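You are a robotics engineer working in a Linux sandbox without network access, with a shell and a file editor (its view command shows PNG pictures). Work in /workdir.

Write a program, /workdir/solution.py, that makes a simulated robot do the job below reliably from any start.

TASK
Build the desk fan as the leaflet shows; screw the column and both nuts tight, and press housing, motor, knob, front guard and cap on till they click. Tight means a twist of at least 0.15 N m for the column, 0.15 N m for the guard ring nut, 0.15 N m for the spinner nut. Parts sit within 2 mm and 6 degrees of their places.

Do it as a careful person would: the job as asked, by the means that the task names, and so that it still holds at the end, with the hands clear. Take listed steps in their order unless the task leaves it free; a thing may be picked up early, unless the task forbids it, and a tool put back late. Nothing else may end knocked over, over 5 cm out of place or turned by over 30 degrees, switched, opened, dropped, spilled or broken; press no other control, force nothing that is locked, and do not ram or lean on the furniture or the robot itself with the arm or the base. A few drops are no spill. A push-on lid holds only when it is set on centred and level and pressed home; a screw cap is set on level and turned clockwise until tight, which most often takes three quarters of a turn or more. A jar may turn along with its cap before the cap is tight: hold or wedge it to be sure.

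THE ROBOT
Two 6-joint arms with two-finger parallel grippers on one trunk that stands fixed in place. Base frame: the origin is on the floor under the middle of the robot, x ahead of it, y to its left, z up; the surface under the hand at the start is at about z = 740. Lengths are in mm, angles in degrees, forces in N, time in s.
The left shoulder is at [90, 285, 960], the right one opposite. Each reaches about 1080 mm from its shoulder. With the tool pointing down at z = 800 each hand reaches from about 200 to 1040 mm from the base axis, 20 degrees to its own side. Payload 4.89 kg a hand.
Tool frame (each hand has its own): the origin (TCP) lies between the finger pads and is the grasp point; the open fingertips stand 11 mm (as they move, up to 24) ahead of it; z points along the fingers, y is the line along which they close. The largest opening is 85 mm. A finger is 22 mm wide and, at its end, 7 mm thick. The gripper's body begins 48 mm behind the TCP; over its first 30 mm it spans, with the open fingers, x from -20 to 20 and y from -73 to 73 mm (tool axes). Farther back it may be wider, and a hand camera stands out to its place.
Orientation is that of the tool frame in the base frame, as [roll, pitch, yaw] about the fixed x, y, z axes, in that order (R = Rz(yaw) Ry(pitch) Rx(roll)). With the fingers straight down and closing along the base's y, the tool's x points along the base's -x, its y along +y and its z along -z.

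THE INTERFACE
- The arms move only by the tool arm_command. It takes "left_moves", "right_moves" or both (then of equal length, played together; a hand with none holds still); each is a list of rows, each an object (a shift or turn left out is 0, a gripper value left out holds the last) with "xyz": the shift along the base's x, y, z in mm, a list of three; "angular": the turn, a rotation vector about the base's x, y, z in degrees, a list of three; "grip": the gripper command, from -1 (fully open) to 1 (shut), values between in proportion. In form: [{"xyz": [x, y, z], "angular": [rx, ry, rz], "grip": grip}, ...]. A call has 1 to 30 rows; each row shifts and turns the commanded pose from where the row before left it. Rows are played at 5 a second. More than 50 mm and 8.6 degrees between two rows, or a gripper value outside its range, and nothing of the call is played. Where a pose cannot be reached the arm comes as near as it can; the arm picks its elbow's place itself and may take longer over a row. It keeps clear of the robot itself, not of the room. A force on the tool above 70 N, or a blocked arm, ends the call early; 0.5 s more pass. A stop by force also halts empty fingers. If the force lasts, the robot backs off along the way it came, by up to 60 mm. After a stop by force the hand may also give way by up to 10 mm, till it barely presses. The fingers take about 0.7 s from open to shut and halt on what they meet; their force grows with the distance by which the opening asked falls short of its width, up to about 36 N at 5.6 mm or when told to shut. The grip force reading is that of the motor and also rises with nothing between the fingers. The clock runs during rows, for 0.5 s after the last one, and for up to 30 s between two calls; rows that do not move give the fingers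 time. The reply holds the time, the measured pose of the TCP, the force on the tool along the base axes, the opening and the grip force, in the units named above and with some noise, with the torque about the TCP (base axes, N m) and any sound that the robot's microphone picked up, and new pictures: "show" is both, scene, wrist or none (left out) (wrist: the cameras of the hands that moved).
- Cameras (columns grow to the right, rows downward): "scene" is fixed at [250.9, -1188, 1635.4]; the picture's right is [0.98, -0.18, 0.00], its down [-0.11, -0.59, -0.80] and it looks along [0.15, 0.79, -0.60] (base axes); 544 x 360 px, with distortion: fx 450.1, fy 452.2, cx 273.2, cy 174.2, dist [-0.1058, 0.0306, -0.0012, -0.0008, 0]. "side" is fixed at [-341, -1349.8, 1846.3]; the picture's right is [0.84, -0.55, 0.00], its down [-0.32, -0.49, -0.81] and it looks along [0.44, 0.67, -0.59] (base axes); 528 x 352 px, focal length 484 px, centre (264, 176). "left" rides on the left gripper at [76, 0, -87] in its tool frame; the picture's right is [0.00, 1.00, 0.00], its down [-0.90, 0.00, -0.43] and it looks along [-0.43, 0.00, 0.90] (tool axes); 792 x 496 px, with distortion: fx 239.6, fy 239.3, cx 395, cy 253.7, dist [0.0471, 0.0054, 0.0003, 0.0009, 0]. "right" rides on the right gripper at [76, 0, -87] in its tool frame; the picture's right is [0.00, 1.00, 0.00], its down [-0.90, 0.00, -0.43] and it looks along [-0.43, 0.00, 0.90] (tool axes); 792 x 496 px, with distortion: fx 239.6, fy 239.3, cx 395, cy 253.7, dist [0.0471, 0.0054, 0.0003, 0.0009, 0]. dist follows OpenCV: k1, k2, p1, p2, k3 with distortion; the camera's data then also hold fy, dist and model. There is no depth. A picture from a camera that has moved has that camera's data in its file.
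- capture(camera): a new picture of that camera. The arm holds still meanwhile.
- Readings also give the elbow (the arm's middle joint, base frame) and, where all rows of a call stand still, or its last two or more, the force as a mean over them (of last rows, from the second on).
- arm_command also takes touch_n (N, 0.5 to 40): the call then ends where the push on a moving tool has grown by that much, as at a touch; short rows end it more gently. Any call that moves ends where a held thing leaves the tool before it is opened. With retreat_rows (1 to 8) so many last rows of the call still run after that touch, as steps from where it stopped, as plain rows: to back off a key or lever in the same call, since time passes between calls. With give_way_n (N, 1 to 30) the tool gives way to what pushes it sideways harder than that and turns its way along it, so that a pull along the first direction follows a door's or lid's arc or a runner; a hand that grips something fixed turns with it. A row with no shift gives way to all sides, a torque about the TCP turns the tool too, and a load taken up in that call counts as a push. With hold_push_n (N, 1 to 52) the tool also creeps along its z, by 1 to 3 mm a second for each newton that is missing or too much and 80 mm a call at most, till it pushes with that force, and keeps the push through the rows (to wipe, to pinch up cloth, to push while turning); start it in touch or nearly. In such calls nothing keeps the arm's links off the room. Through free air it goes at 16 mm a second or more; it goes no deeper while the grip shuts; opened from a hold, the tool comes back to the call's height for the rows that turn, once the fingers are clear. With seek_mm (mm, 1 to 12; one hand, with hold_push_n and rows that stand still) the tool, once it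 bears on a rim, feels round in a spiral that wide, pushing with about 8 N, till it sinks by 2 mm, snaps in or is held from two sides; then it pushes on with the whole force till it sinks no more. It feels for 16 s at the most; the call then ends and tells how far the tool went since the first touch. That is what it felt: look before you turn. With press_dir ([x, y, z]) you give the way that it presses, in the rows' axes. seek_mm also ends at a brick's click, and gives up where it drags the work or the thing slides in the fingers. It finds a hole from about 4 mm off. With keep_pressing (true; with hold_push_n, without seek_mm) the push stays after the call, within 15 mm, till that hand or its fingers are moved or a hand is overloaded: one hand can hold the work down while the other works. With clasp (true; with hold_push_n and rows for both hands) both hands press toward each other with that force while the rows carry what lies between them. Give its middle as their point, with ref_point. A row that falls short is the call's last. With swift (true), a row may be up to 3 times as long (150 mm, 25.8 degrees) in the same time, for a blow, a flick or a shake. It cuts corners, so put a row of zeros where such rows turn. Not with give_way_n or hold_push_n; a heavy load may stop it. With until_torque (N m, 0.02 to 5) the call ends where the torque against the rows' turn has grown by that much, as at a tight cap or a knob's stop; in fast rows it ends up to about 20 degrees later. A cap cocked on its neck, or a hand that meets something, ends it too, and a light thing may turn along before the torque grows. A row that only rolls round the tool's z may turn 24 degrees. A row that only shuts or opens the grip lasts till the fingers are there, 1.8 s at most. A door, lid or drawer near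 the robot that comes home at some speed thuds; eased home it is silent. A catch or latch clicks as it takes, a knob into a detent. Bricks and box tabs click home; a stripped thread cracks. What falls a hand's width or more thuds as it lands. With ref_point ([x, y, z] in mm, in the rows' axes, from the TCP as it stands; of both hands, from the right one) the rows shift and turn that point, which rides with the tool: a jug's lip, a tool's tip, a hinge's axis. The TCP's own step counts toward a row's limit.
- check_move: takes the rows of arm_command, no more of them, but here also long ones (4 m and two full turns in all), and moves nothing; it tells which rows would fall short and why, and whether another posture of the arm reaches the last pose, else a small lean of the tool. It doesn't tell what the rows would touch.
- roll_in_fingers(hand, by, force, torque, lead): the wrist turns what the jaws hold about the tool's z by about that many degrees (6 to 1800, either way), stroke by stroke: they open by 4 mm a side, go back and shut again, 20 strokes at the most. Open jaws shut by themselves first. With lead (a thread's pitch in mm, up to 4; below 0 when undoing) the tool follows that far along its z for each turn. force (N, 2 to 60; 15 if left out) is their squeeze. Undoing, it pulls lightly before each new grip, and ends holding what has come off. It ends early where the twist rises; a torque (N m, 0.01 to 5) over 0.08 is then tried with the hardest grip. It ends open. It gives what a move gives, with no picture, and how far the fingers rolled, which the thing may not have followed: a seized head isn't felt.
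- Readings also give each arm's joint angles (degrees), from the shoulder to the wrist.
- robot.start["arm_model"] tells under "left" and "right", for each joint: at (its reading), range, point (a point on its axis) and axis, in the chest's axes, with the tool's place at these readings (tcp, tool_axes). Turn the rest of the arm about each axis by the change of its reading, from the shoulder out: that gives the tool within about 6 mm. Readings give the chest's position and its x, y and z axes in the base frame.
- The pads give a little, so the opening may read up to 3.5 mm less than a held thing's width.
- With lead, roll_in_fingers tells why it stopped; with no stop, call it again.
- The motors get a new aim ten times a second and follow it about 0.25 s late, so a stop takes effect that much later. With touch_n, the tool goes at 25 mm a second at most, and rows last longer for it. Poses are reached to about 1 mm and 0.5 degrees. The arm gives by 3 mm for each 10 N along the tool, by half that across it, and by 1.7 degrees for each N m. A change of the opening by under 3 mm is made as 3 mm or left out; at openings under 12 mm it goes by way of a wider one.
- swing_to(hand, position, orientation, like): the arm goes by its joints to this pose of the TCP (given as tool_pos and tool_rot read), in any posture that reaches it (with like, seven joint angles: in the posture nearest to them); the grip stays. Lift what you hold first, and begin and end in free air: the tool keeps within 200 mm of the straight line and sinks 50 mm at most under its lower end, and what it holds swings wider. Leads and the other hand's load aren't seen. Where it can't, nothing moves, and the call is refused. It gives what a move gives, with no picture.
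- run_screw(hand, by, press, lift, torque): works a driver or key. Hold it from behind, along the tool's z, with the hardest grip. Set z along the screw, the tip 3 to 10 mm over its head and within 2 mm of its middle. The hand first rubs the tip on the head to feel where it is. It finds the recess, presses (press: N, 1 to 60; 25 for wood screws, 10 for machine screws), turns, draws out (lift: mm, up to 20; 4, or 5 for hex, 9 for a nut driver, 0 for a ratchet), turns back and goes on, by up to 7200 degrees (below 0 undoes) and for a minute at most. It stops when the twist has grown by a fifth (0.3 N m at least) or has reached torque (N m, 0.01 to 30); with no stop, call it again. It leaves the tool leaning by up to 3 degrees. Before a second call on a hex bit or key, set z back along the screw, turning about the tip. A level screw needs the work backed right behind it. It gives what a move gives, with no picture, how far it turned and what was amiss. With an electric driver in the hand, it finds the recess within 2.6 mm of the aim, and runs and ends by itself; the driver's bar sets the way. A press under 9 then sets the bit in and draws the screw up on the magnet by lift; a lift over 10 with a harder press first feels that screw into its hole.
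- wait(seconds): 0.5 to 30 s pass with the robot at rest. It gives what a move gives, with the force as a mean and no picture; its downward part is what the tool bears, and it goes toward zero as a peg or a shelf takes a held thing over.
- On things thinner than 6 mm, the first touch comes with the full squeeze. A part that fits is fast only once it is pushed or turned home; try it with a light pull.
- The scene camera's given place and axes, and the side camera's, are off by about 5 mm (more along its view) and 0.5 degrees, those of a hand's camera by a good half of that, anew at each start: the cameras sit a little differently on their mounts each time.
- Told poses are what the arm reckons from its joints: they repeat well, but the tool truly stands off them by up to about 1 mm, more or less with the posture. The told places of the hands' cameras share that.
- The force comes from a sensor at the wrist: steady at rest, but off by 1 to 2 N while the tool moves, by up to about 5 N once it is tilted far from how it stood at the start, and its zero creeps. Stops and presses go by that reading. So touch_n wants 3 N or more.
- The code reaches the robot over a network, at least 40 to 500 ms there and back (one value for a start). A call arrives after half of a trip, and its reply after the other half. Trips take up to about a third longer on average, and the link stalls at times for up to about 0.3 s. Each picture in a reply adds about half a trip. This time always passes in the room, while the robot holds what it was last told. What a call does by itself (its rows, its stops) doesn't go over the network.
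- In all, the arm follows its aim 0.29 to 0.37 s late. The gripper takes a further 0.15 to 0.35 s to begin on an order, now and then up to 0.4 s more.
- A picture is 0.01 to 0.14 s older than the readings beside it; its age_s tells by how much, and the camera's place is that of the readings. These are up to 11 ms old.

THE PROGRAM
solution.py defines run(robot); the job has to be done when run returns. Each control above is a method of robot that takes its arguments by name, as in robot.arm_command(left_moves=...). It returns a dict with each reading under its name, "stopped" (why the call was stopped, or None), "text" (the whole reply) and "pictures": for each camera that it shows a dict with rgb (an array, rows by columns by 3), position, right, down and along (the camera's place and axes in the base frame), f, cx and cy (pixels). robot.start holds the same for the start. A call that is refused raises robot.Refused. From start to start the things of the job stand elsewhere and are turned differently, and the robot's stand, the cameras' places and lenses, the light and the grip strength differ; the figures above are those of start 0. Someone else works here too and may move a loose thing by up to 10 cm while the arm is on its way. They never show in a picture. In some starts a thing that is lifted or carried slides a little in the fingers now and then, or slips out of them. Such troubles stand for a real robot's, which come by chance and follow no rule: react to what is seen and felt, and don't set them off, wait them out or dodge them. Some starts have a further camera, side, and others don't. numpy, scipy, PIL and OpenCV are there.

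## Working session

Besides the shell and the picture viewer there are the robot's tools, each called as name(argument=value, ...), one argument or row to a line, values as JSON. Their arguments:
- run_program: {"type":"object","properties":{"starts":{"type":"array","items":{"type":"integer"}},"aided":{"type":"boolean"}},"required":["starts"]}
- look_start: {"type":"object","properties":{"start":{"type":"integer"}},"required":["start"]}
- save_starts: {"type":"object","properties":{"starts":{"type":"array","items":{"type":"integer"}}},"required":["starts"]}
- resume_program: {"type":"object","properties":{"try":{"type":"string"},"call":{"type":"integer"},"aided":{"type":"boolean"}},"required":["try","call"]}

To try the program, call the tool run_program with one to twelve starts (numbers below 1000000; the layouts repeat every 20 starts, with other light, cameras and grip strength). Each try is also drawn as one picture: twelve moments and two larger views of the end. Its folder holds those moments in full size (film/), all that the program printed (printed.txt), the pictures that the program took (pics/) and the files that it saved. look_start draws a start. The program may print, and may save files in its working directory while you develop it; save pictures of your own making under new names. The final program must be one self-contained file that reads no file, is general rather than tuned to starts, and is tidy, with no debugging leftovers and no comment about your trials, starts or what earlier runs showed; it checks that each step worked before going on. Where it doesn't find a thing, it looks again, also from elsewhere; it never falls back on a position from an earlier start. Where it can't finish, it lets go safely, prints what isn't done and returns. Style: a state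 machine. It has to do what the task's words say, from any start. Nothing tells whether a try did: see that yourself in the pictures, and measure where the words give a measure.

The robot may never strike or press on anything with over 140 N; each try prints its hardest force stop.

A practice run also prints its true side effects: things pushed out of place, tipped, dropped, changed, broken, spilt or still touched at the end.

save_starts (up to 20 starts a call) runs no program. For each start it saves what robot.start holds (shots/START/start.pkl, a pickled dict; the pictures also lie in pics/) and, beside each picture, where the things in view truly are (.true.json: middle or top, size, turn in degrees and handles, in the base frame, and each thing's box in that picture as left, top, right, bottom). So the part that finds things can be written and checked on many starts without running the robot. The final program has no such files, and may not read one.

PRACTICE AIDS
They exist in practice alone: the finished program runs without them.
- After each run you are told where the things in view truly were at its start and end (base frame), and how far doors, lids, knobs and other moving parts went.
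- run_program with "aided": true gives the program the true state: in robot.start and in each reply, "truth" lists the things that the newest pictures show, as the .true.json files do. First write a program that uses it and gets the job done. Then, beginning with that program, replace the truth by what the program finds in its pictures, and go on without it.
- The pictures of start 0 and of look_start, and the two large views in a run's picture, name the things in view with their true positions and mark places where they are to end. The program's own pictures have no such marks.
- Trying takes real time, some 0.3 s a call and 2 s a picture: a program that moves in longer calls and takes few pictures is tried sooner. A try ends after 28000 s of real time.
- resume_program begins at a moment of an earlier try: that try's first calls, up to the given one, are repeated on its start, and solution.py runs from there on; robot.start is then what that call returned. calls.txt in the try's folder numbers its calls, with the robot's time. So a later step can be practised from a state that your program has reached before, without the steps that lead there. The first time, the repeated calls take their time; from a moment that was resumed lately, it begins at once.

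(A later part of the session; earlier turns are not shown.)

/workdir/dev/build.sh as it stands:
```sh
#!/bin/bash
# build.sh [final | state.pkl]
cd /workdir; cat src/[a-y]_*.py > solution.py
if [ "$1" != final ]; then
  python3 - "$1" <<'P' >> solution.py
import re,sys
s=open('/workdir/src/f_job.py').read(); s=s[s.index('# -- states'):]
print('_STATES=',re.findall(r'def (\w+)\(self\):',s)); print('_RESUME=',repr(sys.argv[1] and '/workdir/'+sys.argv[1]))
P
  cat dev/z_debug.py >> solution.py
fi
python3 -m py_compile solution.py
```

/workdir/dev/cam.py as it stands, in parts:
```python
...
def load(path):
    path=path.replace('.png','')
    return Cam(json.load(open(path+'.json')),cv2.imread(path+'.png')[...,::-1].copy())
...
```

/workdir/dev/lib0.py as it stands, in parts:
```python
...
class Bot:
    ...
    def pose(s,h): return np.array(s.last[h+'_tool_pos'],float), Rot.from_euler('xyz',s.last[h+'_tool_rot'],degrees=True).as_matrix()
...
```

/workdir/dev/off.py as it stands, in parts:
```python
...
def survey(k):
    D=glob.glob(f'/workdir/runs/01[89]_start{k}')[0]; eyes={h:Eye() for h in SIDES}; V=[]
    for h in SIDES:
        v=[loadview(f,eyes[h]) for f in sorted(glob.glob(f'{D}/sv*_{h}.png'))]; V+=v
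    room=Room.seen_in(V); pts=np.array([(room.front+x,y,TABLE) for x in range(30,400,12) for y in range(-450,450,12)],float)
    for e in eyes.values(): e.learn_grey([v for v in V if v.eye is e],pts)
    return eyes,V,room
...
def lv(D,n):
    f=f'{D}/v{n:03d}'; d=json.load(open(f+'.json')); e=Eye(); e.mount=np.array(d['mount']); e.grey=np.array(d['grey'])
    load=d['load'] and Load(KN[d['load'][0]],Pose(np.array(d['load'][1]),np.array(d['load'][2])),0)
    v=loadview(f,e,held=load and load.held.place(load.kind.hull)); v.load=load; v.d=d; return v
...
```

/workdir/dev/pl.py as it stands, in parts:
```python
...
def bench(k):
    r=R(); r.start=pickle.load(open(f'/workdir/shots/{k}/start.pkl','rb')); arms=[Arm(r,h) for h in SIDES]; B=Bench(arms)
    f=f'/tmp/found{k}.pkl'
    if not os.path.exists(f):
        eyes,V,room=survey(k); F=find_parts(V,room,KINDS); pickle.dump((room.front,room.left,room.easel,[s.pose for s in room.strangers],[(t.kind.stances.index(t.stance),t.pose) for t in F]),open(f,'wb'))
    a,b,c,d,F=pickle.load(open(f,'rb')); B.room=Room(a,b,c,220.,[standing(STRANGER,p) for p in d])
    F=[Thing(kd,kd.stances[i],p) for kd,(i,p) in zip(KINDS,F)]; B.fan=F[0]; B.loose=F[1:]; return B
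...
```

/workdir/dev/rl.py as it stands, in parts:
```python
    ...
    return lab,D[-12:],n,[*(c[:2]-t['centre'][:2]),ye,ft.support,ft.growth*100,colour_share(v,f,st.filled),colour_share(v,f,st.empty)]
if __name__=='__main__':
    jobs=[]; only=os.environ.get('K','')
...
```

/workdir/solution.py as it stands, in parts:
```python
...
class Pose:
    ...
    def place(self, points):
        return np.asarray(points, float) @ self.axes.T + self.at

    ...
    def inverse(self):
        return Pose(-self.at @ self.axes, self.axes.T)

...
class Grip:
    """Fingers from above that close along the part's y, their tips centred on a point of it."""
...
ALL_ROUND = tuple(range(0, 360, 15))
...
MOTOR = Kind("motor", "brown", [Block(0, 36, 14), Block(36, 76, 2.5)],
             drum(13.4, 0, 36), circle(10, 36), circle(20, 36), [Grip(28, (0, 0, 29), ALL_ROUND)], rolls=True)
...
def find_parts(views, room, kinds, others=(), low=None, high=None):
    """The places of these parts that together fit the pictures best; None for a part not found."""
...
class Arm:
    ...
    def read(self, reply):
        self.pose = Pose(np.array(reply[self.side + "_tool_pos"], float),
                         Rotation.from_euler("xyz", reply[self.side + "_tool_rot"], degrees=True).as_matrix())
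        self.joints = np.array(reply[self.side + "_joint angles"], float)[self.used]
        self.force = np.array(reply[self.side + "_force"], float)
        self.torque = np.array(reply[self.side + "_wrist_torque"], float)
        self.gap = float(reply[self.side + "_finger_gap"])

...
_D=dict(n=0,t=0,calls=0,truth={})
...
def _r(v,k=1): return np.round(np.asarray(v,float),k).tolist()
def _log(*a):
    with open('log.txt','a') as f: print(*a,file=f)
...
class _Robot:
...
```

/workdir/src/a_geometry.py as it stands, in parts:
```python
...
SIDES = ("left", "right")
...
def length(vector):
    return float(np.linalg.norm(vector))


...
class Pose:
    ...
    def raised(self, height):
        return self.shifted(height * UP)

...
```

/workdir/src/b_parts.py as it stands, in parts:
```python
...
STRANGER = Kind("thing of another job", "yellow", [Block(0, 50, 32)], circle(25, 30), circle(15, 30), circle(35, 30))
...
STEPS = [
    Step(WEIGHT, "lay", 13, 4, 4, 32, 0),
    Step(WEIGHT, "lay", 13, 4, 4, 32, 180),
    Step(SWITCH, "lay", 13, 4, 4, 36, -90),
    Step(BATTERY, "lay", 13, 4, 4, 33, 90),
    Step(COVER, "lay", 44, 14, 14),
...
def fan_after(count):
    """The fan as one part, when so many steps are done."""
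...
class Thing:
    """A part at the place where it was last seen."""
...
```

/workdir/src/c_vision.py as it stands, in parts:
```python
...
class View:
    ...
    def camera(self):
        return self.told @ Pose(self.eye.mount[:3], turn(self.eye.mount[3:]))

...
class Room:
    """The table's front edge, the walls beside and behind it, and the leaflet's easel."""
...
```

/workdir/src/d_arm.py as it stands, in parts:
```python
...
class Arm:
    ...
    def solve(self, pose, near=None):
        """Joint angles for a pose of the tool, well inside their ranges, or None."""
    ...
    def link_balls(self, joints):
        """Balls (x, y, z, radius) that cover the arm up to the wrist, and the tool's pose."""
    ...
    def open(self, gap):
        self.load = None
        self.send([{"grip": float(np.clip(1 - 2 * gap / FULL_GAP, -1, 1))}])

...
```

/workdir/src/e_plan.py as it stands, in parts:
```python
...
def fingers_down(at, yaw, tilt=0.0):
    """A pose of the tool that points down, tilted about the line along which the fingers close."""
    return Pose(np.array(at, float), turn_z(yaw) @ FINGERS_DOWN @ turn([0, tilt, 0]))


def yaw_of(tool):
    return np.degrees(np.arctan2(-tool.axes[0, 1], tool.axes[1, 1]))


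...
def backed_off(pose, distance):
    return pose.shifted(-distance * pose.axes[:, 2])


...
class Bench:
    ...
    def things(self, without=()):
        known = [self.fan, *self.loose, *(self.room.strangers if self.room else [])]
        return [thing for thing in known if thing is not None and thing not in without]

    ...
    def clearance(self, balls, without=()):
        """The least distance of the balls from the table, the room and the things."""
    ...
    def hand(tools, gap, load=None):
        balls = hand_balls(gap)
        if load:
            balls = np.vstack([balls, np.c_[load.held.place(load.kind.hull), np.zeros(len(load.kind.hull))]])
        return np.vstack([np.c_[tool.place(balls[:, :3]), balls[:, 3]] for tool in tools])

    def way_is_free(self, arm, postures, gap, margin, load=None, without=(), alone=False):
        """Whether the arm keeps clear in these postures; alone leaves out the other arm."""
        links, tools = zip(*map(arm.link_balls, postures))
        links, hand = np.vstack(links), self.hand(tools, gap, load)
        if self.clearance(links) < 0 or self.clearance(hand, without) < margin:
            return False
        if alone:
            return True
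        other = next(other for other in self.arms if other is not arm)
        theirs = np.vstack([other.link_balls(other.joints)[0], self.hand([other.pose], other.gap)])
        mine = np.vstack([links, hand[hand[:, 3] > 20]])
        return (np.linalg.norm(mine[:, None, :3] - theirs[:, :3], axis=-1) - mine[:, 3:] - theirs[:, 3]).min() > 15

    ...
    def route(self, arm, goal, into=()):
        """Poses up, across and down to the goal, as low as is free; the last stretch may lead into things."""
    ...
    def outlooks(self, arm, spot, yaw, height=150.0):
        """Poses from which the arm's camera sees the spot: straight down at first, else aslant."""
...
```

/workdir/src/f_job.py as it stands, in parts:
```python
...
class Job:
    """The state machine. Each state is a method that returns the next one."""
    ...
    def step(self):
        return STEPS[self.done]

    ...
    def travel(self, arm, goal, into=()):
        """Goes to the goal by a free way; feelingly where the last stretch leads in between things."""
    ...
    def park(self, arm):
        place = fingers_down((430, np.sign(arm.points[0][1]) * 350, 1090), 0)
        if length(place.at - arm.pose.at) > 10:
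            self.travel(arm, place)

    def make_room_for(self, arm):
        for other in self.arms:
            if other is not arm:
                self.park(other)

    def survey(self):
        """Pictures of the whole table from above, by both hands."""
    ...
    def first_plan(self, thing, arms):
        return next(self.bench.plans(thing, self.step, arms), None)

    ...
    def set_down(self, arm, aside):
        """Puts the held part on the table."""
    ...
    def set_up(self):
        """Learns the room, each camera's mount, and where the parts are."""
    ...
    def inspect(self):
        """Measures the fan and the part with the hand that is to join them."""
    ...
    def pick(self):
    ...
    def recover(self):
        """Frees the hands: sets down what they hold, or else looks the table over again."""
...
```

run_program(
  starts=[0,2,3,4,5,6,7,8],
  aided=true,
)

```text
start 0: the program ran to its end; ended at 430 s after 198 calls; force stops 0; side effects: none; picture: runs/022_start0/film.png
truly, at the start (base frame, mm): desk fan base middle [450.0, -33.0, 769.0], turned -89.0 degrees; ballast weight middle [339.0, -62.0, 751.0], turned 157.0 degrees; ballast weight middle [302.0, 280.0, 751.0], turned 162.0 degrees; battery pack middle [628.0, 326.0, 751.0], turned -106.0 degrees; speed switch middle [350.0, 250.0, 759.0], turned -135.0 degrees; base cover middle [432.0, 127.0, 755.0], turned 163.0 degrees; rear guard middle [502.0, 337.0, 760.0], turned -94.0 degrees; propeller middle [522.0, -201.0, 752.0], turned 94.0 degrees; column middle [327.0, 384.0, 754.0], turned 167.0 degrees; speed knob middle [560.0, 62.0, 747.0], turned -107.0 degrees; motor housing middle [370.0, -206.0, 770.0], turned -90.0 degrees; desk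 fan motor middle [281.0, -158.0, 754.0], turned 111.0 degrees; guard ring nut middle [343.0, -291.0, 746.0], turned -89.0 degrees; spinner nut middle [303.0, -401.0, 749.0], turned -116.0 degrees; front guard middle [510.0, -405.0, 767.0], turned -61.0 degrees; hub cap middle [582.0, -58.0, 747.0], turned -85.0 degrees
truly, at the end (base frame, mm): desk fan base middle [450.0, -33.0, 769.0], turned -89.0 degrees; ballast weight middle [339.0, -62.0, 751.0], turned 157.0 degrees; ballast weight middle [302.0, 280.0, 751.0], turned 162.0 degrees; battery pack middle [628.0, 326.0, 751.0], turned -106.0 degrees; speed switch middle [350.0, 250.0, 759.0], turned -135.0 degrees; base cover middle [432.0, 127.0, 755.0], turned 163.0 degrees; rear guard middle [502.0, 337.0, 760.0], turned -94.0 degrees; propeller middle [522.0, -201.0, 752.0], turned 94.0 degrees; column middle [327.0, 384.0, 754.0], turned 167.0 degrees; speed knob middle [560.0, 62.0, 747.0], turned -107.0 degrees; motor housing middle [370.0, -206.0, 770.0], turned -90.0 degrees; desk fan motor middle [281.0, -158.0, 754.0], turned 111.0 degrees; guard ring nut middle [343.0, -291.0, 746.0], turned -89.0 degrees; spinner nut middle [303.0, -401.0, 749.0], turned -116.0 degrees; front guard middle [510.0, -405.0, 767.0], turned -61.0 degrees; hub cap middle [582.0, -58.0, 747.0], turned -85.0 degrees
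inspect: there is no free way
inspect: there is no free way
inspect: there is no free way
inspect: there is no free way
inspect: there is no free way
not fitted: ballast weight, ballast weight, speed switch, battery pack, base cover, speed knob, column, motor housing, motor, rear guard, guard ring nut, propeller, spinner nut, front guard, hub cap

start 2: the program ran to its end; ended at 615 s after 275 calls; force stops 0; side effects: none; picture: runs/022_start2/film.png
truly, at the start (base frame, mm): desk fan base middle [649.0, -10.0, 769.0], turned -82.0 degrees; ballast weight middle [559.0, 289.0, 751.0], turned 79.0 degrees; ballast weight middle [590.0, 101.0, 751.0], turned 131.0 degrees; battery pack middle [666.0, 387.0, 751.0], turned -70.0 degrees; speed switch middle [525.0, 67.0, 759.0], turned 105.0 degrees; base cover middle [706.0, 144.0, 755.0], turned -89.0 degrees; rear guard middle [785.0, 332.0, 760.0], turned -95.0 degrees; propeller middle [672.0, -194.0, 752.0], turned 122.0 degrees; column middle [642.0, 300.0, 754.0], turned 143.0 degrees; speed knob middle [759.0, 33.0, 747.0], turned -86.0 degrees; motor housing middle [525.0, -88.0, 770.0], turned -67.0 degrees; desk fan motor middle [472.0, -223.0, 778.0], turned -60.0 degrees; guard ring nut middle [534.0, -328.0, 746.0], turned -101.0 degrees; spinner nut middle [547.0, -398.0, 749.0], turned -75.0 degrees; front guard middle [708.0, -386.0, 767.0], turned -113.0 degrees; hub cap middle [769.0, -61.0, 747.0], turned -86.0 degrees
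truly, at the end (base frame, mm): desk fan base middle [650.0, -10.0, 769.0], turned -82.0 degrees; ballast weight middle [646.0, 22.0, 755.0], turned 98.0 degrees; ballast weight middle [655.0, -42.0, 755.0], turned 97.0 degrees; battery pack middle [731.0, 269.0, 758.0], turned -80.0 degrees; speed switch middle [615.0, -15.0, 763.0], turned -172.0 degrees; base cover middle [737.0, 189.0, 755.0], turned -89.0 degrees; rear guard middle [789.0, 335.0, 760.0], turned -92.0 degrees; propeller middle [672.0, -194.0, 752.0], turned 122.0 degrees; column middle [642.0, 300.0, 754.0], turned 143.0 degrees; speed knob middle [759.0, 33.0, 747.0], turned -86.0 degrees; motor housing middle [525.0, -88.0, 770.0], turned -67.0 degrees; desk fan motor middle [472.0, -223.0, 778.0], turned -60.0 degrees; guard ring nut middle [534.0, -328.0, 746.0], turned -101.0 degrees; spinner nut middle [547.0, -398.0, 749.0], turned -75.0 degrees; front guard middle [708.0, -386.0, 767.0], turned -113.0 degrees; hub cap middle [769.0, -61.0, 747.0], turned -86.0 degrees
carry: the ballast weight has slid in the fingers
carry: the battery pack slipped out of the fingers
choose: no battery pack is in sight and in reach
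choose: no battery pack is in sight and in reach
choose: no battery pack is in sight and in reach
choose: no battery pack is in sight and in reach
not fitted: battery pack, base cover, speed knob, column, motor housing, motor, rear guard, guard ring nut, propeller, spinner nut, front guard, hub cap

start 3: the program ran to its end; ended at 1234 s after 547 calls; force stops 0; side effects: df column is still touched; picture: runs/022_start3/film.png
truly, at the start (base frame, mm): desk fan base middle [549.0, 34.0, 769.0], turned -14.0 degrees; ballast weight middle [491.0, 219.0, 751.0], turned -168.0 degrees; ballast weight middle [635.0, 438.0, 751.0], turned 157.0 degrees; battery pack middle [678.0, 324.0, 751.0], turned -150.0 degrees; speed switch middle [542.0, 235.0, 759.0], turned -21.0 degrees; base cover middle [724.0, 126.0, 755.0], turned 175.0 degrees; rear guard middle [795.0, 337.0, 760.0], turned -94.0 degrees; propeller middle [743.0, -171.0, 752.0], turned -31.0 degrees; column middle [495.0, 374.0, 754.0], turned 150.0 degrees; speed knob middle [768.0, -14.0, 747.0], turned -102.0 degrees; motor housing middle [566.0, -141.0, 770.0], turned -84.0 degrees; desk fan motor middle [482.0, -163.0, 778.0], turned -53.0 degrees; guard ring nut middle [489.0, -327.0, 746.0], turned -151.0 degrees; spinner nut middle [518.0, -421.0, 749.0], turned -117.0 degrees; front guard middle [718.0, -402.0, 767.0], turned -117.0 degrees; hub cap middle [699.0, 18.0, 747.0], turned -94.0 degrees
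truly, at the end (base frame, mm): desk fan base middle [550.0, 34.0, 769.0], turned -14.0 degrees; ballast weight middle [581.0, 26.0, 755.0], turned 166.0 degrees; ballast weight middle [518.0, 42.0, 755.0], turned 166.0 degrees; battery pack middle [557.0, 66.0, 755.0], turned 165.0 degrees; speed switch middle [541.0, 0.0, 763.0], turned 76.0 degrees; base cover middle [550.0, 34.0, 769.0], turned -14.0 degrees; rear guard middle [795.0, 337.0, 760.0], turned -94.0 degrees; propeller middle [743.0, -171.0, 752.0], turned -31.0 degrees; column middle [429.0, 350.0, 1058.0], turned 11.0 degrees; speed knob middle [541.0, 0.0, 782.0], turned -41.0 degrees; motor housing middle [566.0, -141.0, 770.0], turned -84.0 degrees; desk fan motor middle [482.0, -163.0, 778.0], turned -53.0 degrees; guard ring nut middle [489.0, -327.0, 746.0], turned -151.0 degrees; spinner nut middle [518.0, -421.0, 749.0], turned -117.0 degrees; front guard middle [718.0, -402.0, 767.0], turned -117.0 degrees; hub cap middle [699.0, 18.0, 747.0], turned -94.0 degrees
set_up: the fan's base is not where it was
pick: there is no free way
choose: no column is in sight and in reach
choose: no column is in sight and in reach
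inspect: the column is not where it was
carry: the column has slid in the fingers
carry: the column has slid in the fingers
not fitted: column, motor housing, motor, rear guard, guard ring nut, propeller, spinner nut, front guard, hub cap

start 4: the program ran to its end; ended at 582 s after 256 calls; force stops 0; side effects: none; picture: runs/022_start4/film.png
truly, at the start (base frame, mm): desk fan base middle [637.0, -18.0, 769.0], turned -91.0 degrees; ballast weight middle [474.0, 297.0, 751.0], turned 77.0 degrees; ballast weight middle [530.0, 120.0, 751.0], turned 151.0 degrees; battery pack middle [604.0, 383.0, 751.0], turned 21.0 degrees; speed switch middle [539.0, 29.0, 759.0], turned 152.0 degrees; base cover middle [686.0, 142.0, 755.0], turned -98.0 degrees; rear guard middle [739.0, 364.0, 760.0], turned -71.0 degrees; propeller middle [750.0, -171.0, 752.0], turned 162.0 degrees; column middle [544.0, 350.0, 754.0], turned -96.0 degrees; speed knob middle [738.0, -31.0, 747.0], turned -96.0 degrees; motor housing middle [523.0, -150.0, 770.0], turned -142.0 degrees; desk fan motor middle [644.0, -216.0, 778.0], turned -111.0 degrees; guard ring nut middle [557.0, -288.0, 746.0], turned -74.0 degrees; spinner nut middle [476.0, -292.0, 749.0], turned -121.0 degrees; front guard middle [774.0, -370.0, 767.0], turned -147.0 degrees; hub cap middle [799.0, -33.0, 747.0], turned -80.0 degrees
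truly, at the end (base frame, mm): desk fan base middle [637.0, -18.0, 769.0], turned -91.0 degrees; ballast weight middle [637.0, -50.0, 755.0], turned -91.0 degrees; ballast weight middle [623.0, 236.0, 748.0], turned 169.0 degrees; battery pack middle [604.0, 383.0, 751.0], turned 21.0 degrees; speed switch middle [539.0, 29.0, 759.0], turned 152.0 degrees; base cover middle [686.0, 142.0, 755.0], turned -98.0 degrees; rear guard middle [739.0, 364.0, 760.0], turned -71.0 degrees; propeller middle [750.0, -171.0, 752.0], turned 162.0 degrees; column middle [544.0, 350.0, 754.0], turned -96.0 degrees; speed knob middle [738.0, -31.0, 747.0], turned -96.0 degrees; motor housing middle [523.0, -150.0, 770.0], turned -142.0 degrees; desk fan motor middle [644.0, -216.0, 778.0], turned -111.0 degrees; guard ring nut middle [557.0, -288.0, 746.0], turned -74.0 degrees; spinner nut middle [476.0, -292.0, 749.0], turned -121.0 degrees; front guard middle [774.0, -370.0, 767.0], turned -147.0 degrees; hub cap middle [799.0, -33.0, 747.0], turned -80.0 degrees
carry: the ballast weight slipped out of the fingers
pick: the ballast weight sits off the middle of the fingers
pick: stopped in row 1 (left hand): the held thing left the tool; the commanded pose is now the measured one
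inspect: the ballast weight is not where it was
pick: the fingers did not close on the ballast weight
the left hand stays where it is: stopped in row 3 (left hand): the held thing left the tool; the commanded pose is now the measured one
not fitted: ballast weight, speed switch, battery pack, base cover, speed knob, column, motor housing, motor, rear guard, guard ring nut, propeller, spinner nut, front guard, hub cap

start 5: the program ran to its end; ended at 558 s after 250 calls; force stops 0; side effects: none; picture: runs/022_start5/film.png
truly, at the start (base frame, mm): desk fan base middle [584.0, 37.0, 769.0], turned 31.0 degrees; ballast weight middle [746.0, 101.0, 751.0], turned -128.0 degrees; ballast weight middle [667.0, 170.0, 751.0], turned 15.0 degrees; battery pack middle [607.0, 205.0, 751.0], turned -136.0 degrees; speed switch middle [783.0, -79.0, 759.0], turned -25.0 degrees; base cover middle [853.0, 151.0, 755.0], turned 0.0 degrees; rear guard middle [822.0, 364.0, 760.0], turned -106.0 degrees; propeller middle [836.0, -181.0, 752.0], turned -160.0 degrees; column middle [677.0, 356.0, 754.0], turned 53.0 degrees; speed knob middle [734.0, -72.0, 747.0], turned -54.0 degrees; motor housing middle [655.0, -104.0, 770.0], turned -161.0 degrees; desk fan motor middle [644.0, -246.0, 754.0], turned -34.0 degrees; guard ring nut middle [659.0, -329.0, 746.0], turned -38.0 degrees; spinner nut middle [787.0, -287.0, 749.0], turned -80.0 degrees; front guard middle [804.0, -404.0, 767.0], turned -82.0 degrees; hub cap middle [786.0, 7.0, 747.0], turned -101.0 degrees
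truly, at the end (base frame, mm): desk fan base middle [584.0, 37.0, 769.0], turned 31.0 degrees; ballast weight middle [611.0, 54.0, 755.0], turned -149.0 degrees; ballast weight middle [556.0, 21.0, 755.0], turned -149.0 degrees; battery pack middle [568.0, 65.0, 755.0], turned 31.0 degrees; speed switch middle [603.0, 7.0, 763.0], turned 121.0 degrees; base cover middle [585.0, 37.0, 769.0], turned 30.0 degrees; rear guard middle [822.0, 364.0, 760.0], turned -106.0 degrees; propeller middle [836.0, -181.0, 752.0], turned -160.0 degrees; column middle [643.0, 366.0, 754.0], turned 150.0 degrees; speed knob middle [603.0, 7.0, 782.0], turned -100.0 degrees; motor housing middle [655.0, -104.0, 770.0], turned -161.0 degrees; desk fan motor middle [644.0, -246.0, 754.0], turned -34.0 degrees; guard ring nut middle [659.0, -329.0, 746.0], turned -38.0 degrees; spinner nut middle [787.0, -287.0, 749.0], turned -80.0 degrees; front guard middle [804.0, -404.0, 767.0], turned -82.0 degrees; hub cap middle [786.0, 7.0, 747.0], turned -101.0 degrees
carry: the battery pack has slid in the fingers
pick: there is no free way
search: there is no free way
search: there is no free way
search: there is no free way
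search: there is no free way
the left hand stays where it is: there is no free way
not fitted: column, motor housing, motor, rear guard, guard ring nut, propeller, spinner nut, front guard, hub cap

start 6: the program ran to its end; ended at 1495 s after 693 calls; force stops 0; side effects: none; picture: runs/022_start6/film.png
truly, at the start (base frame, mm): desk fan base middle [718.0, -30.0, 769.0], turned -86.0 degrees; ballast weight middle [573.0, -5.0, 751.0], turned 53.0 degrees; ballast weight middle [643.0, 144.0, 751.0], turned 36.0 degrees; battery pack middle [666.0, 69.0, 751.0], turned -4.0 degrees; speed switch middle [636.0, 301.0, 759.0], turned -144.0 degrees; base cover middle [813.0, 152.0, 755.0], turned -71.0 degrees; rear guard middle [818.0, 344.0, 760.0], turned -86.0 degrees; propeller middle [816.0, -213.0, 752.0], turned 98.0 degrees; column middle [626.0, 235.0, 773.0], turned -50.0 degrees; speed knob middle [866.0, -12.0, 747.0], turned -53.0 degrees; motor housing middle [598.0, -82.0, 770.0], turned -108.0 degrees; desk fan motor middle [576.0, -218.0, 754.0], turned -69.0 degrees; guard ring nut middle [650.0, -258.0, 746.0], turned -115.0 degrees; spinner nut middle [653.0, -362.0, 749.0], turned -68.0 degrees; front guard middle [834.0, -391.0, 767.0], turned -95.0 degrees; hub cap middle [836.0, -101.0, 747.0], turned -68.0 degrees
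truly, at the end (base frame, mm): desk fan base middle [721.0, -27.0, 769.0], turned -87.0 degrees; ballast weight middle [720.0, 4.0, 755.0], turned -87.0 degrees; ballast weight middle [723.0, -59.0, 755.0], turned -86.0 degrees; battery pack middle [754.0, -25.0, 755.0], turned -87.0 degrees; speed switch middle [685.0, -30.0, 763.0], turned 3.0 degrees; base cover middle [721.0, -27.0, 769.0], turned -86.0 degrees; rear guard middle [721.0, -28.0, 904.0], turned -93.0 degrees; propeller middle [719.0, -27.0, 924.0], turned 87.0 degrees; column middle [721.0, -27.0, 817.0], turned -60.0 degrees; speed knob middle [685.0, -30.0, 782.0], turned -4.0 degrees; motor housing middle [721.0, -27.0, 869.0], turned -108.0 degrees; desk fan motor middle [721.0, -27.0, 910.0], turned 177.0 degrees; guard ring nut middle [721.0, -27.0, 893.0], turned -123.0 degrees; spinner nut middle [721.0, -27.0, 945.0], turned -90.0 degrees; front guard middle [721.0, -28.0, 945.0], turned -95.0 degrees; hub cap middle [721.0, -28.0, 970.0], turned -67.0 degrees
carry: the ballast weight has slid in the fingers
carry: the battery pack has slid in the fingers
pick: the fingers did not close on the rear guard
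inspect: there is no free way
the fan is built

start 7: the program ran to its end; ended at 1393 s after 638 calls; force stops 0; side effects: none; picture: runs/022_start7/film.png
truly, at the start (base frame, mm): desk fan base middle [607.0, 19.0, 769.0], turned -130.0 degrees; ballast weight middle [609.0, 305.0, 751.0], turned 65.0 degrees; ballast weight middle [599.0, 411.0, 751.0], turned 179.0 degrees; battery pack middle [824.0, 428.0, 751.0], turned 111.0 degrees; speed switch middle [675.0, 137.0, 759.0], turned 148.0 degrees; base cover middle [821.0, 109.0, 755.0], turned -90.0 degrees; rear guard middle [814.0, 311.0, 760.0], turned -90.0 degrees; propeller middle [789.0, -189.0, 752.0], turned -178.0 degrees; column middle [678.0, 398.0, 754.0], turned 177.0 degrees; speed knob middle [872.0, 10.0, 747.0], turned 2.0 degrees; motor housing middle [635.0, -117.0, 770.0], turned -102.0 degrees; desk fan motor middle [621.0, -249.0, 778.0], turned -115.0 degrees; guard ring nut middle [683.0, -263.0, 746.0], turned -90.0 degrees; spinner nut middle [642.0, -377.0, 749.0], turned 138.0 degrees; front guard middle [879.0, -358.0, 767.0], turned -71.0 degrees; hub cap middle [759.0, -82.0, 747.0], turned 38.0 degrees
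truly, at the end (base frame, mm): desk fan base middle [612.0, 18.0, 769.0], turned -132.0 degrees; ballast weight middle [591.0, -6.0, 755.0], turned -132.0 degrees; ballast weight middle [633.0, 42.0, 755.0], turned -132.0 degrees; battery pack middle [637.0, -4.0, 755.0], turned -132.0 degrees; speed switch middle [586.0, 42.0, 763.0], turned -132.0 degrees; base cover middle [612.0, 18.0, 769.0], turned -132.0 degrees; rear guard middle [612.0, 18.0, 904.0], turned -94.0 degrees; propeller middle [611.0, 16.0, 924.0], turned 173.0 degrees; column middle [612.0, 18.0, 817.0], turned -158.0 degrees; speed knob middle [586.0, 42.0, 782.0], turned 80.0 degrees; motor housing middle [612.0, 18.0, 869.0], turned -109.0 degrees; desk fan motor middle [612.0, 18.0, 910.0], turned -121.0 degrees; guard ring nut middle [612.0, 18.0, 893.0], turned -111.0 degrees; spinner nut middle [612.0, 18.0, 945.0], turned 111.0 degrees; front guard middle [612.0, 18.0, 945.0], turned -71.0 degrees; hub cap middle [612.0, 18.0, 970.0], turned 38.0 degrees
carry: the ballast weight has slid in the fingers
carry: the battery pack has slid in the fingers
inspect: the motor housing is not where it was
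carry: the motor has slid in the fingers
the fan is built

start 8: the program ran to its end; ended at 1536 s after 636 calls; force stops 0; side effects: none; picture: runs/022_start8/film.png
truly, at the start (base frame, mm): desk fan base middle [745.0, 35.0, 769.0], turned -90.0 degrees; ballast weight middle [628.0, 190.0, 751.0], turned -100.0 degrees; ballast weight middle [640.0, 138.0, 751.0], turned -94.0 degrees; battery pack middle [651.0, 338.0, 751.0], turned 93.0 degrees; speed switch middle [567.0, 149.0, 759.0], turned -32.0 degrees; base cover middle [810.0, 196.0, 755.0], turned -97.0 degrees; rear guard middle [789.0, 388.0, 760.0], turned 177.0 degrees; propeller middle [832.0, -143.0, 752.0], turned 117.0 degrees; column middle [652.0, 399.0, 773.0], turned -91.0 degrees; speed knob middle [845.0, 64.0, 747.0], turned -97.0 degrees; motor housing middle [621.0, 26.0, 770.0], turned 116.0 degrees; desk fan motor middle [688.0, -166.0, 778.0], turned -90.0 degrees; guard ring nut middle [661.0, -261.0, 746.0], turned -66.0 degrees; spinner nut middle [600.0, -350.0, 749.0], turned -61.0 degrees; front guard middle [802.0, -322.0, 767.0], turned -78.0 degrees; hub cap middle [870.0, -7.0, 747.0], turned -142.0 degrees
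truly, at the end (base frame, mm): desk fan base middle [746.0, 33.0, 769.0], turned -92.0 degrees; ballast weight middle [748.0, 65.0, 755.0], turned 88.0 degrees; ballast weight middle [745.0, 1.0, 755.0], turned 88.0 degrees; battery pack middle [780.0, 32.0, 755.0], turned -92.0 degrees; speed switch middle [711.0, 34.0, 763.0], turned 88.0 degrees; base cover middle [747.0, 33.0, 769.0], turned -94.0 degrees; rear guard middle [746.0, 33.0, 904.0], turned 171.0 degrees; propeller middle [744.0, 34.0, 924.0], turned 97.0 degrees; column middle [746.0, 33.0, 817.0], turned -108.0 degrees; speed knob middle [711.0, 34.0, 782.0], turned -146.0 degrees; motor housing middle [746.0, 33.0, 869.0], turned 111.0 degrees; desk fan motor middle [746.0, 33.0, 910.0], turned -91.0 degrees; guard ring nut middle [746.0, 33.0, 893.0], turned -76.0 degrees; spinner nut middle [746.0, 33.0, 945.0], turned -114.0 degrees; front guard middle [746.0, 33.0, 945.0], turned -78.0 degrees; hub cap middle [870.0, -7.0, 747.0], turned -142.0 degrees
pick: there is no free way
inspect: there is no free way
inspect: there is no free way
inspect: there is no free way
inspect: there is no free way
not fitted: hub cap
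```

```bash
cd /workdir; for d in runs/022_start*; do echo "== $d"; awk '/^\[/{k=$1} /inhand/{a=b; b=$0} /SETBACK.*(slid|slipped)/{print k, a; print k, b; print $0} /left the tool/{print k,$0}' $d/log.txt | sed -E 's/ +/ /g; s/ r\[[^]]*\]//; s/ F\[.*g/ g/; s/, /,/g; s/inhand //; s/err [^ ]* //; s/stopped in row ([0-9]+).*/row \1/' | cut -c1-110; done | head -64
```

```text
== runs/022_start0
== runs/022_start2
[0] v027 dx -0.14 gap 56.1 tyaw 79.0 tilt 0 foot 740.0 z 740.0 
[0] v028 dx 3.14 gap 56.1 tyaw -82.0 tilt 0 foot 762.0 z 763.3 fan 0.73 0.95 0.2
 SETBACK the ballast weight has slid in the fingers
[3] c153 l 28x {} p[715.7,224.0,840.1] g left the tool; the commanded pose is now the measured one
[3] v039 dx -0.13 gap 20.0 tyaw -172.0 tilt 1 foot 763.0 z 763.3 fan 0.70 0.89 0.4
[3] v042 dx -1.21 gap 34.1 tyaw -70.0 tilt 0 foot 740.0 z 740.0 
 SETBACK the battery pack slipped out of the fingers
== runs/022_start3
[6] v144 dx -3.31 gap 27.6 tyaw -139.0 tilt 0 foot 740.0 z 740.0 
[6] v145 dx -0.11 gap 27.6 tyaw -137.0 tilt 0 foot 808.0 z 808.4 fan 0.32 0.97 0.6
 SETBACK the column has slid in the fingers
[6] v147 dx -2.22 gap 27.1 tyaw -139.0 tilt 0 foot 740.0 z 740.0 
[6] v148 dx 2.17 gap 27.1 tyaw -137.0 tilt 1 foot 803.0 z 808.2 fan 0.33 1.00 0.6
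 SETBACK the column has slid in the fingers
== runs/022_start4
[1] c95 l 10x {} p[585.9,72.6,813.1] g left the tool; the commanded pose is now the measured one
[1] v028 dx 1.03 gap 56.1 tyaw -91.0 tilt 0 foot 763.0 z 762.7 fan 0.74 0.95 0.3
[1] v031 dx 0.43 gap 56.1 tyaw 151.0 tilt 0 foot 740.0 z 740.0 
 SETBACK the ballast weight slipped out of the fingers
[1] c177 l 1x {} p[556.7,107.7,779.6] g left the tool; the commanded pose is now the measured one
[1] SETBACK row 1
[1] c256 l 17x {} p[597.8,237.1,838.3] g left the tool; the commanded pose is now the measured one
== runs/022_start5
[3] v041 dx 1.01 gap 34.0 tyaw -136.0 tilt 0 foot 740.0 z 740.0 
[3] v042 dx -1.99 gap 34.0 tyaw 31.0 tilt 1 foot 763.0 z 762.8 fan 0.67 0.89 0.5
 SETBACK the battery pack has slid in the fingers
== runs/022_start6
[0] v027 dx 0.39 gap 55.9 tyaw 53.0 tilt 0 foot 740.0 z 740.0 
[0] v028 dx 2.24 gap 55.9 tyaw -86.0 tilt 0 foot 763.0 z 763.1 fan 0.74 0.96 0.4
 SETBACK the ballast weight has slid in the fingers
[3] v045 dx 1.21 gap 34.1 tyaw -4.0 tilt 0 foot 740.0 z 740.0 
[3] v046 dx -2.73 gap 34.1 tyaw -86.0 tilt 0 foot 763.0 z 763.5 fan 0.30 0.96 0.8
 SETBACK the battery pack has slid in the fingers
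== runs/022_start7
[0] v027 dx 0.53 gap 56.0 tyaw 179.0 tilt 0 foot 740.0 z 740.0 
[0] v028 dx -1.22 gap 56.0 tyaw 50.0 tilt 0 foot 763.0 z 763.2 fan 0.45 0.82 0.4
 SETBACK the ballast weight has slid in the fingers
[3] v043 dx 0.43 gap 34.0 tyaw 120.0 tilt 0 foot 740.0 z 740.0 
[3] v044 dx -2.00 gap 34.0 tyaw 50.0 tilt 0 foot 763.0 z 763.1 fan 0.30 0.92 0.5
 SETBACK the battery pack has slid in the fingers
[8] v085 dx -0.18 gap 28.0 tyaw -115.0 tilt 0 foot 740.0 z 740.0 
[8] v086 dx 5.05 gap 28.0 tyaw -118.0 tilt 0 foot 909.0 z 909.0 fan 0.46 0.91 0.3
 SETBACK the motor has slid in the fingers
== runs/022_start8
```

```bash
cd /workdir; for s in 0 3 5 6 8; do echo "== $s"; grep -m1 -B4 "no free way" runs/022_start$s/log.txt | sed -E 's/ +/ /g; s/ F\[.*g/ g/; s/, /,/g' | cut -c1-130; done; sed -n 1,3p runs/022_start0/calls.txt | cut -c1-200; grep -A12 -m1 "slipped" runs/022_start4/log.txt | sed -E 's/ +/ /g; s/ F\[.*g/ g/; s/, /,/g' | cut -c1-160
```

```text
== 0
[0] choose c57 t128 real 103 
[0] inspect c57 t128 real 103 
 c59 r 1x {} p[428.8,-350.0,1090.2] r[-179.9,0.1,179.9] g72.4
 v025 locate fan ok at [449.4,-31.0] yaw -89.3 moved 0.6 sup 0.97 sight 0.94 col 1.00/0.00 cam [-3.0,-0.0,170.0] err [-0.6,2.0] ty
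 SETBACK there is no free way
== 3
[1] inspect c140 t346 real 173 
 c141 l 1x {} p[476.0,52.7,817.6] r[-179.8,0.1,-14.0] g72.5
 v054 locate ballast weight ok at [634.1,438.7] yaw 156.5 moved 0.2 sup 0.80 sight 1.00 col 1.00/1.00 cam [-4.0,2.0,156.0] err [-0
[1] pick c145 t369 real 180 left ballast weight tilt 0 aside None
 SETBACK there is no free way
== 5
[6] inspect c231 t529 real 260 
 c232 l 1x {} p[642.6,360.9,821.6] r[179.8,-0.1,-120.1] g45.2
 v060 locate column ok at [639.9,362.1] yaw 60.0 moved 3.3 sup 1.00 sight 1.00 col 1.00/0.00 cam [3.0,3.0,170.0] err [-0.3,0.9] ty
[6] pick c234 t534 real 262 left column tilt 0 aside [642.0,360.0,740.0]
 SETBACK there is no free way
== 6
 v116 locate fan ok at [720.8,-27.4] yaw -0.2 moved 0.3 sup 0.95 sight 0.87 col 1.00/0.00 cam [-0.0,3.0,371.0] err [-0.2,0.6] tyaw
[14] choose c621 t1345 real 802 now [([721.0,-28.0,945.0],0,[918.0,972.0])]
[14] inspect c621 t1345 real 802 
 c622 r 1x {} p[655.3,11.1,1029.9] r[179.9,0.1,-30.2] g60.3
 SETBACK there is no free way
== 8
[14] inspect c506 t1247 real 729 
 c507 r 1x {} p[691.2,85.7,1030.5] r[179.9,-0.2,-44.6] g60.3
 v092 locate hub cap ok at [870.1,-7.6] yaw -0.0 moved 0.6 sup 1.00 sight 1.00 col 1.00/0.00 cam [-3.0,4.0,240.0] err [0.1,-0.6] t
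[14] pick c510 t1264 real 736 right hub cap tilt 15 aside [788.0,-220.0,740.0]
 SETBACK there is no free way
1 0.9 s arm_command
2 1.8 s arm_command
3 4.9 s arm_command
 SETBACK the ballast weight slipped out of the fingers
[1] recover c95 t230 real 141 
 c97 l 1x {} p[585.7,72.7,813.0] r[-179.8,0.1,123.9] g72.8
[1] search c99 t237 real 143 
 c100 l 1x {} p[585.6,72.8,853.4] r[-179.8,0.1,123.9] g85.3
 c114 r 1x {} p[429.9,-350.2,1090.4] r[179.9,-0.1,-179.7] g85.3
 stock [('fan','u',[638.0,-18.0],0.48),('weight','u',[556.0,108.0],0.39),('switch','u',[540.0,30.0],0.17),('y pack','u',[604.0,384.0],0.66),(' cover','u',[686.0
[1] choose c126 t288 real 171 now [([637.0,-50.0,755.0],0,[744.0,766.0]),([554.0,106.0,748.0],90,[740.0,756.0])]
[1] inspect c126 t288 real 171 
 c128 l 1x {} p[430.1,350.5,1089.4] r[179.8,-0.2,-179.9] g72.4
 v044 locate fan ok at [637.7,-17.4] yaw -90.6 moved 1.4 sup 0.97 sight 0.87 col 1.00/0.00 cam [4.0,-1.0,159.0] err [0.7,0.6] tyaw -91.0 tilt 0 foot 740.0
 v045 locate ballast weight ok at [557.6,106.3] yaw 148.7 moved 1.6 sup 0.59 sight 1.00 col 1.00/1.00 cam [-0.0,3.0,162.0] err [3.6,0.3] tyaw -31.0 tilt 90 foot
[1] pick c132 t312 real 179 left ballast weight tilt 0 aside None
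```

```bash
cd /workdir/dev; cat > rb.py <<'E'
from off import *
class R: pass
def rebuild(D,c,poses={},gaps={}):
    k=int(D.split('start')[1])%20; r=R(); r.start=pickle.load(open(f'/workdir/shots/{k}/start.pkl','rb')); r.Refused=Exception; job=Job(r)
    s=pickle.load(open(f'/workdir/runs/{D}/state_{c}.pkl','rb')); job.done=s['done']; K={k.name:k for k in [st.kind for st in STEPS]+[STRANGER,fan_after(job.done)]}
    un=lambda p:Thing(K[p[0]],[x for x in K[p[0]].stances if x.name==p[1]][0],Pose(p[2],p[3]))
    r=s['room']; B=job.bench; B.room=Room(r[0],r[1],Pose(r[2],r[3]),220.,[un(p) for p in r[4]]); B.fan=un(s['fan']); B.loose=[un(p) for p in s['loose']]
    for a in job.arms:
        p=poses.get(a.side,fingers_down((430,np.sign(a.points[0][1])*350,1090),0)); a.joints=a.solve(p); a.pose=p; a.gap=gaps.get(a.side,85)
    return job
def why(B,arm,j,without=()):
    l,t=arm.link_balls(j); h=B.hand([t],arm.gap,arm.load); o=[a for a in B.arms if a is not arm][0]
    th=np.vstack([o.link_balls(o.joints)[0],B.hand([o.pose],o.gap)]); m=np.vstack([l,h[h[:,3]>20]])
    return f"L{B.clearance(l):.0f} H{B.clearance(h,without):.0f} O{(np.linalg.norm(m[:,None,:3]-th[:,:3],axis=-1)-m[:,3:]-th[:,3]).min():.0f}"
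def show(B,arm,goal):
    print('now',arm.joints.round(),'goal',goal.at.round(),arm.solve(goal).round())
    for nm,p,j in (('up',arm.pose,arm.joints),('down',goal,arm.solve(goal))):
        o=[]
        for i in range(0,10,2):
            j=arm.solve(p.raised(30*i),j)
            if j is None: break
            o.append(why(B,arm,j))
        print(' ',nm,o)
    print('  across',[why(B,arm,j) for j in np.linspace(arm.solve(arm.pose.raised(60)),arm.solve(goal.raised(60)),6)])
def last(D,n): v=lv('/workdir/runs/'+D,n); return v.tool
if __name__=='__main__':
  for D,c,side,n,gap,look in (('022_start0',57,'right',25,72,1),('022_start3',140,'left',54,72,0),('022_start5',231,'left',60,45,0),('022_start8',506,'right',92,60,0)):
    job=rebuild(D,c,{side:last(D,n)},{side:gap}); B=job.bench; arm=job.arms[SIDES.index(side)]; v=lv('/workdir/runs/'+D,n)
    th=min([t for t in B.loose if t.kind is job.step.kind],key=lambda t:length(t.middle-v.camera().at)); p=job.first_plan(th,[arm]); print(D,arm.range[5])
    goal=next(B.outlooks(arm,th.middle+[0,0,22],yaw_of(p.pick),145)) if look else backed_off(p.pick,25)
    show(B,arm,goal)
E
python3 rb.py
```

```text
022_start0 [-175.  175.]
now [ 37.  29. 105. 134.  90. -55.] goal [271. -29. 820.] [  44.   12.  131.  143.   90. -110.]
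  up ['L155 H45 O182', 'L155 H97 O172', 'L155 H182 O170', 'L155 H242 O183', 'L155 H273 O182']
  down ['L155 H64 O247', 'L155 H124 O252', 'L155 H184 O255', 'L155 H244 O253', 'L155 H304 O243']
  across ['L155 H97 O172', 'L155 H92 O182', 'L155 H97 O199', 'L155 H128 O222', 'L155 H127 O249', 'L155 H124 O252']
022_start3 [-175.  175.]
now [-18.  18. 122. 140.  90. 155.] goal [637. 437. 798.] [-15.  28. 110. 139.  90. 139.]
  up ['L-0 H57 O444', 'L-0 H77 O444', 'L-0 H77 O444', 'L-0 H77 O442', 'L-0 H77 O438']
  down ['L1 H23 O441', 'L1 H91 O441', 'L1 H91 O441', 'L1 H91 O441', 'L1 H91 O441']
  across ['L-0 H77 O444', 'L-1 H79 O443', 'L-1 H81 O443', 'L-1 H83 O442', 'L-0 H87 O442', 'L1 H91 O441']
022_start5 [-175.  175.]
now [-13.  30. 102. 132.  90.  47.] goal [642. 360. 797.] [ -7.  29. 109. 138.  90.  53.]
  up ['L-1 H53 O440', 'L-1 H114 O440', 'L-1 H114 O440', 'L-1 H114 O440', 'L-1 H114 O440']
  down ['L54 H18 O437', 'L54 H71 O437', 'L54 H155 O437', 'L54 H181 O437', 'L54 H181 O436']
  across ['L-1 H114 O440', 'L11 H115 O439', 'L22 H110 O439', 'L33 H80 O438', 'L43 H75 O438', 'L54 H71 O437']
022_start8 [-175.  175.]
now [ 14.  59.  38.  97.  90. 114.] goal [866. -19. 792.] [ 14.  64.  46. 117.  77. 120.]
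  up ['L155 H20 O410', 'L155 H38 O411', 'L155 H60 O408']
  down ['L19 H17 O403', 'L67 H-5 O407', 'L155 H-1 O411', 'L155 H14 O412', 'L155 H56 O409']
  across ['L155 H38 O411', 'L155 H26 O411', 'L155 H16 O410', 'L155 H8 O409', 'L88 H1 O408', 'L67 H-5 O407']
```

```bash
cd /workdir/dev; python3 - <<'E'
from rb import *
D='022_start0'; job=rebuild(D,57,{'left':last(D,25)},{'left':72}); B=job.bench; arm=job.arms[0]
th=B.loose[0]; p=job.first_plan(th,[arm]); print(th.middle, arm.range)
show(B,arm,next(B.outlooks(arm,th.middle+[0,0,22],yaw_of(p.pick),145)))
print(arm.points.round(), arm.axes.round(2))
E
```

```text
[301.  280.5 740. ] [[-170.  170.]
 [ -95.  112.]
 [   2.  164.]
 [ -66.  273.]
 [-170.  170.]
 [-175.  175.]]
now [ 30.  22. 116. 139.  90. 122.] goal [264. 214. 820.] [  18.  -10.  154.  144.   90. -102.]
  up ['L155 H45 O268', 'L155 H97 O251', 'L152 H182 O227', 'L138 H242 O213', 'L130 H273 O207']
  down ['L88 H64 O407', 'L63 H124 O410', 'L49 H184 O412', 'L42 H244 O415', 'L40 H262 O419']
  across ['L155 H97 O251', 'L140 H137 O295', 'L114 H145 O339', 'L92 H145 O375', 'L75 H138 O402', 'L63 H124 O410']
[[  60.  420.  960.]
 [  90.  285.  960.]
 [ 163.  435. 1372.]
 [ 538.  518. 1296.]
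 [ 566.  394. 1296.]
 [ 663.  416. 1196.]] [[ 0.    0.   -1.  ]
 [-0.22  0.98  0.  ]
 [-0.22  0.98  0.  ]
 [ 0.22 -0.98  0.  ]
 [ 0.98  0.22  0.  ]
 [-0.   -0.    1.  ]]
```

```bash
cd /workdir/dev; python3 - <<'E'
from rb import *
D='022_start0'; job=rebuild(D,57,{'left':last(D,25)},{'left':72}); B=job.bench; arm=job.arms[0]
th=B.loose[0]
for yaw in range(-180,180,30):
    g=next(B.outlooks(arm,th.middle+[0,0,21],yaw,145))
    try: r=B.route(arm,g); print(yaw,len(r),end='; ')
    except Setback: print(); print(yaw,'FAIL'); show(B,arm,g)
E
grep -E "^ +c5[0-9]|^ +c6[0-9]" ../runs/022_start0/log.txt | cut -c1-120; sed -n 55,66p ../runs/022_start0/calls.txt; grep -m2 -A3 "v025" ../runs/022_start0/log.txt | cut -c1-200; grep -m3 stock ../runs/022_start0/log.txt | cut -c1-200
```

```text
-180 31; -150 29; -120 31; -90 27; -60 24; -30 21; 0 18; 30 15; 60 15; 90 15; 120 15; 150 15;       c59 r 1x {} p[428.8, -350.0, 1090.2] r[-179.9, 0.1, 179.9] F[0.0, -0.3, 0.1] T[0.07, 0.02, -0.01] g72.4
      c66 l 1x {} p[429.9, 349.6, 1089.4] r[179.7, 0.2, -179.9] F[-0.1, -0.4, 0.1] T[0.07, -0.03, -0.01] g85.2
55 123.9 s arm_command
56 126.9 s arm_command
57 127.8 s arm_command
58 140.7 s arm_command
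59 141.8 s arm_command
60 146.9 s arm_command
61 147.8 s arm_command
62 149.2 s wait
63 150.3 s wait
64 152.0 s arm_command
65 156.9 s arm_command
66 157.8 s arm_command
    v025 locate fan ok at [449.4, -31.0] yaw -89.3 moved 0.6 sup 0.97 sight 0.94 col 1.00/0.00 cam [-3.0, -0.0, 170.0] err [-0.6, 2.0] tyaw -89.0 tilt 0 foot 740.0
  SETBACK there is no free way
[0] recover c61 t148 real 108 
[0] search c64 t152 real 110 
    stock [('fan', 'u', [451.0, -34.0], 0.37), ('weight', 'u', [303.0, 278.0], 0.81), ('weight', 'u', [341.0, -62.0], 0.73), ('switch', 'u', [351.0, 248.0], 0.14), ('y pack', 'u', [627.0, 324.0], 0.6)
    stock [('fan', 'u', [449.0, -32.0], 0.45), ('weight', 'u', [301.0, 280.0], 0.85), ('weight', 'u', [339.0, -62.0], 0.8), ('switch', 'u', [349.0, 250.0], 0.18), ('y pack', 'u', [627.0, 326.0], 0.65)
    stock [('fan', 'u', [449.0, -32.0], 0.46), ('weight', 'u', [301.0, 280.0], 0.85), ('weight', 'u', [339.0, -62.0], 0.81), ('switch', 'u', [351.0, 250.0], 0.18), ('y pack', 'u', [627.0, 326.0], 0.66
```

```bash
cd /workdir; python3 - <<'P'
def sub(f,a,b):
    s=open(f).read(); assert s.count(a)>=1,(f,a); open(f,'w').write(s.replace(a,b,1))
f='src/e_plan.py'
sub(f,"if self.clearance(links) < 0 or","if self.clearance(links) < (6 if alone else -4) or")
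sub('src/f_job.py',"* 350, 1090), 0)","* 370, 1200), 0)")
P
dev/build.sh; cat >> solution.py <<'E'

def run(robot):
    _D['t0']=_time.time(); job=_D['job']=Job(_Robot(robot)); job.set_up(); B=job.bench; arm=job.arms[1]; job.make_room_for(arm)
    MOTOR.grips=[Grip(28,(0,0,8),ALL_ROUND)]; B.seat_for=lambda *a:None; job.done=8; rng=np.random.default_rng(1)
    sf=B.spot_for; B.spot_for=lambda a,l,s,near,w: sf(a,l,s,np.array([B.room.front+rng.uniform(80,350),rng.uniform(-450,-100),740]),w)
    tr=lambda:_D['truth']['desk fan motor'][0]
    for i in range(16):
        try:
            th=[t for t in B.loose if t.kind is MOTOR][0]; job.plan=job.first_plan(th,[arm]); job.moves_aside=0
            if job.inspect()!=job.pick: continue
            job.pick(); t0=_D['t']; p0=arm.pose.at; a=job.plan.aside
            job.travel(arm,(a.pose@arm.load.held.inverse()).raised(20)); arm.look(); p=(arm.pose@arm.load.held)
            _log('EXP',i,th.stance.name,f"dt {_D['t']-t0:.1f} d {length(arm.pose.at-p0):.0f} true-reck",_r(np.subtract(tr()['centre'],p.place([0,0,38])),0),'tilt',tr()['tilt'],'gap',arm.gap)
            job.set_down(arm,a)
        except Setback as e:
            _log('EXP',i,'SETBACK',e,f"dt {_D['t']-t0:.1f}",_r(arm.pose.at,0))
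            try:
                job.recover(); v=job.survey(); F=find_parts(v,B.room,[MOTOR],[t for t in B.things() if t.kind is not MOTOR]); B.loose=[t for t in B.loose if t.kind is not MOTOR]+[f for f in F if f]; job.make_room_for(arm)
                _log('EXP   now',tr()['centre'],tr()['tilt'],F[0] and _r(F[0].middle,0))
                if not F[0]: break
            except Setback as e: _log('EXP stuck',e); break
E
```

```text
(no output)
```

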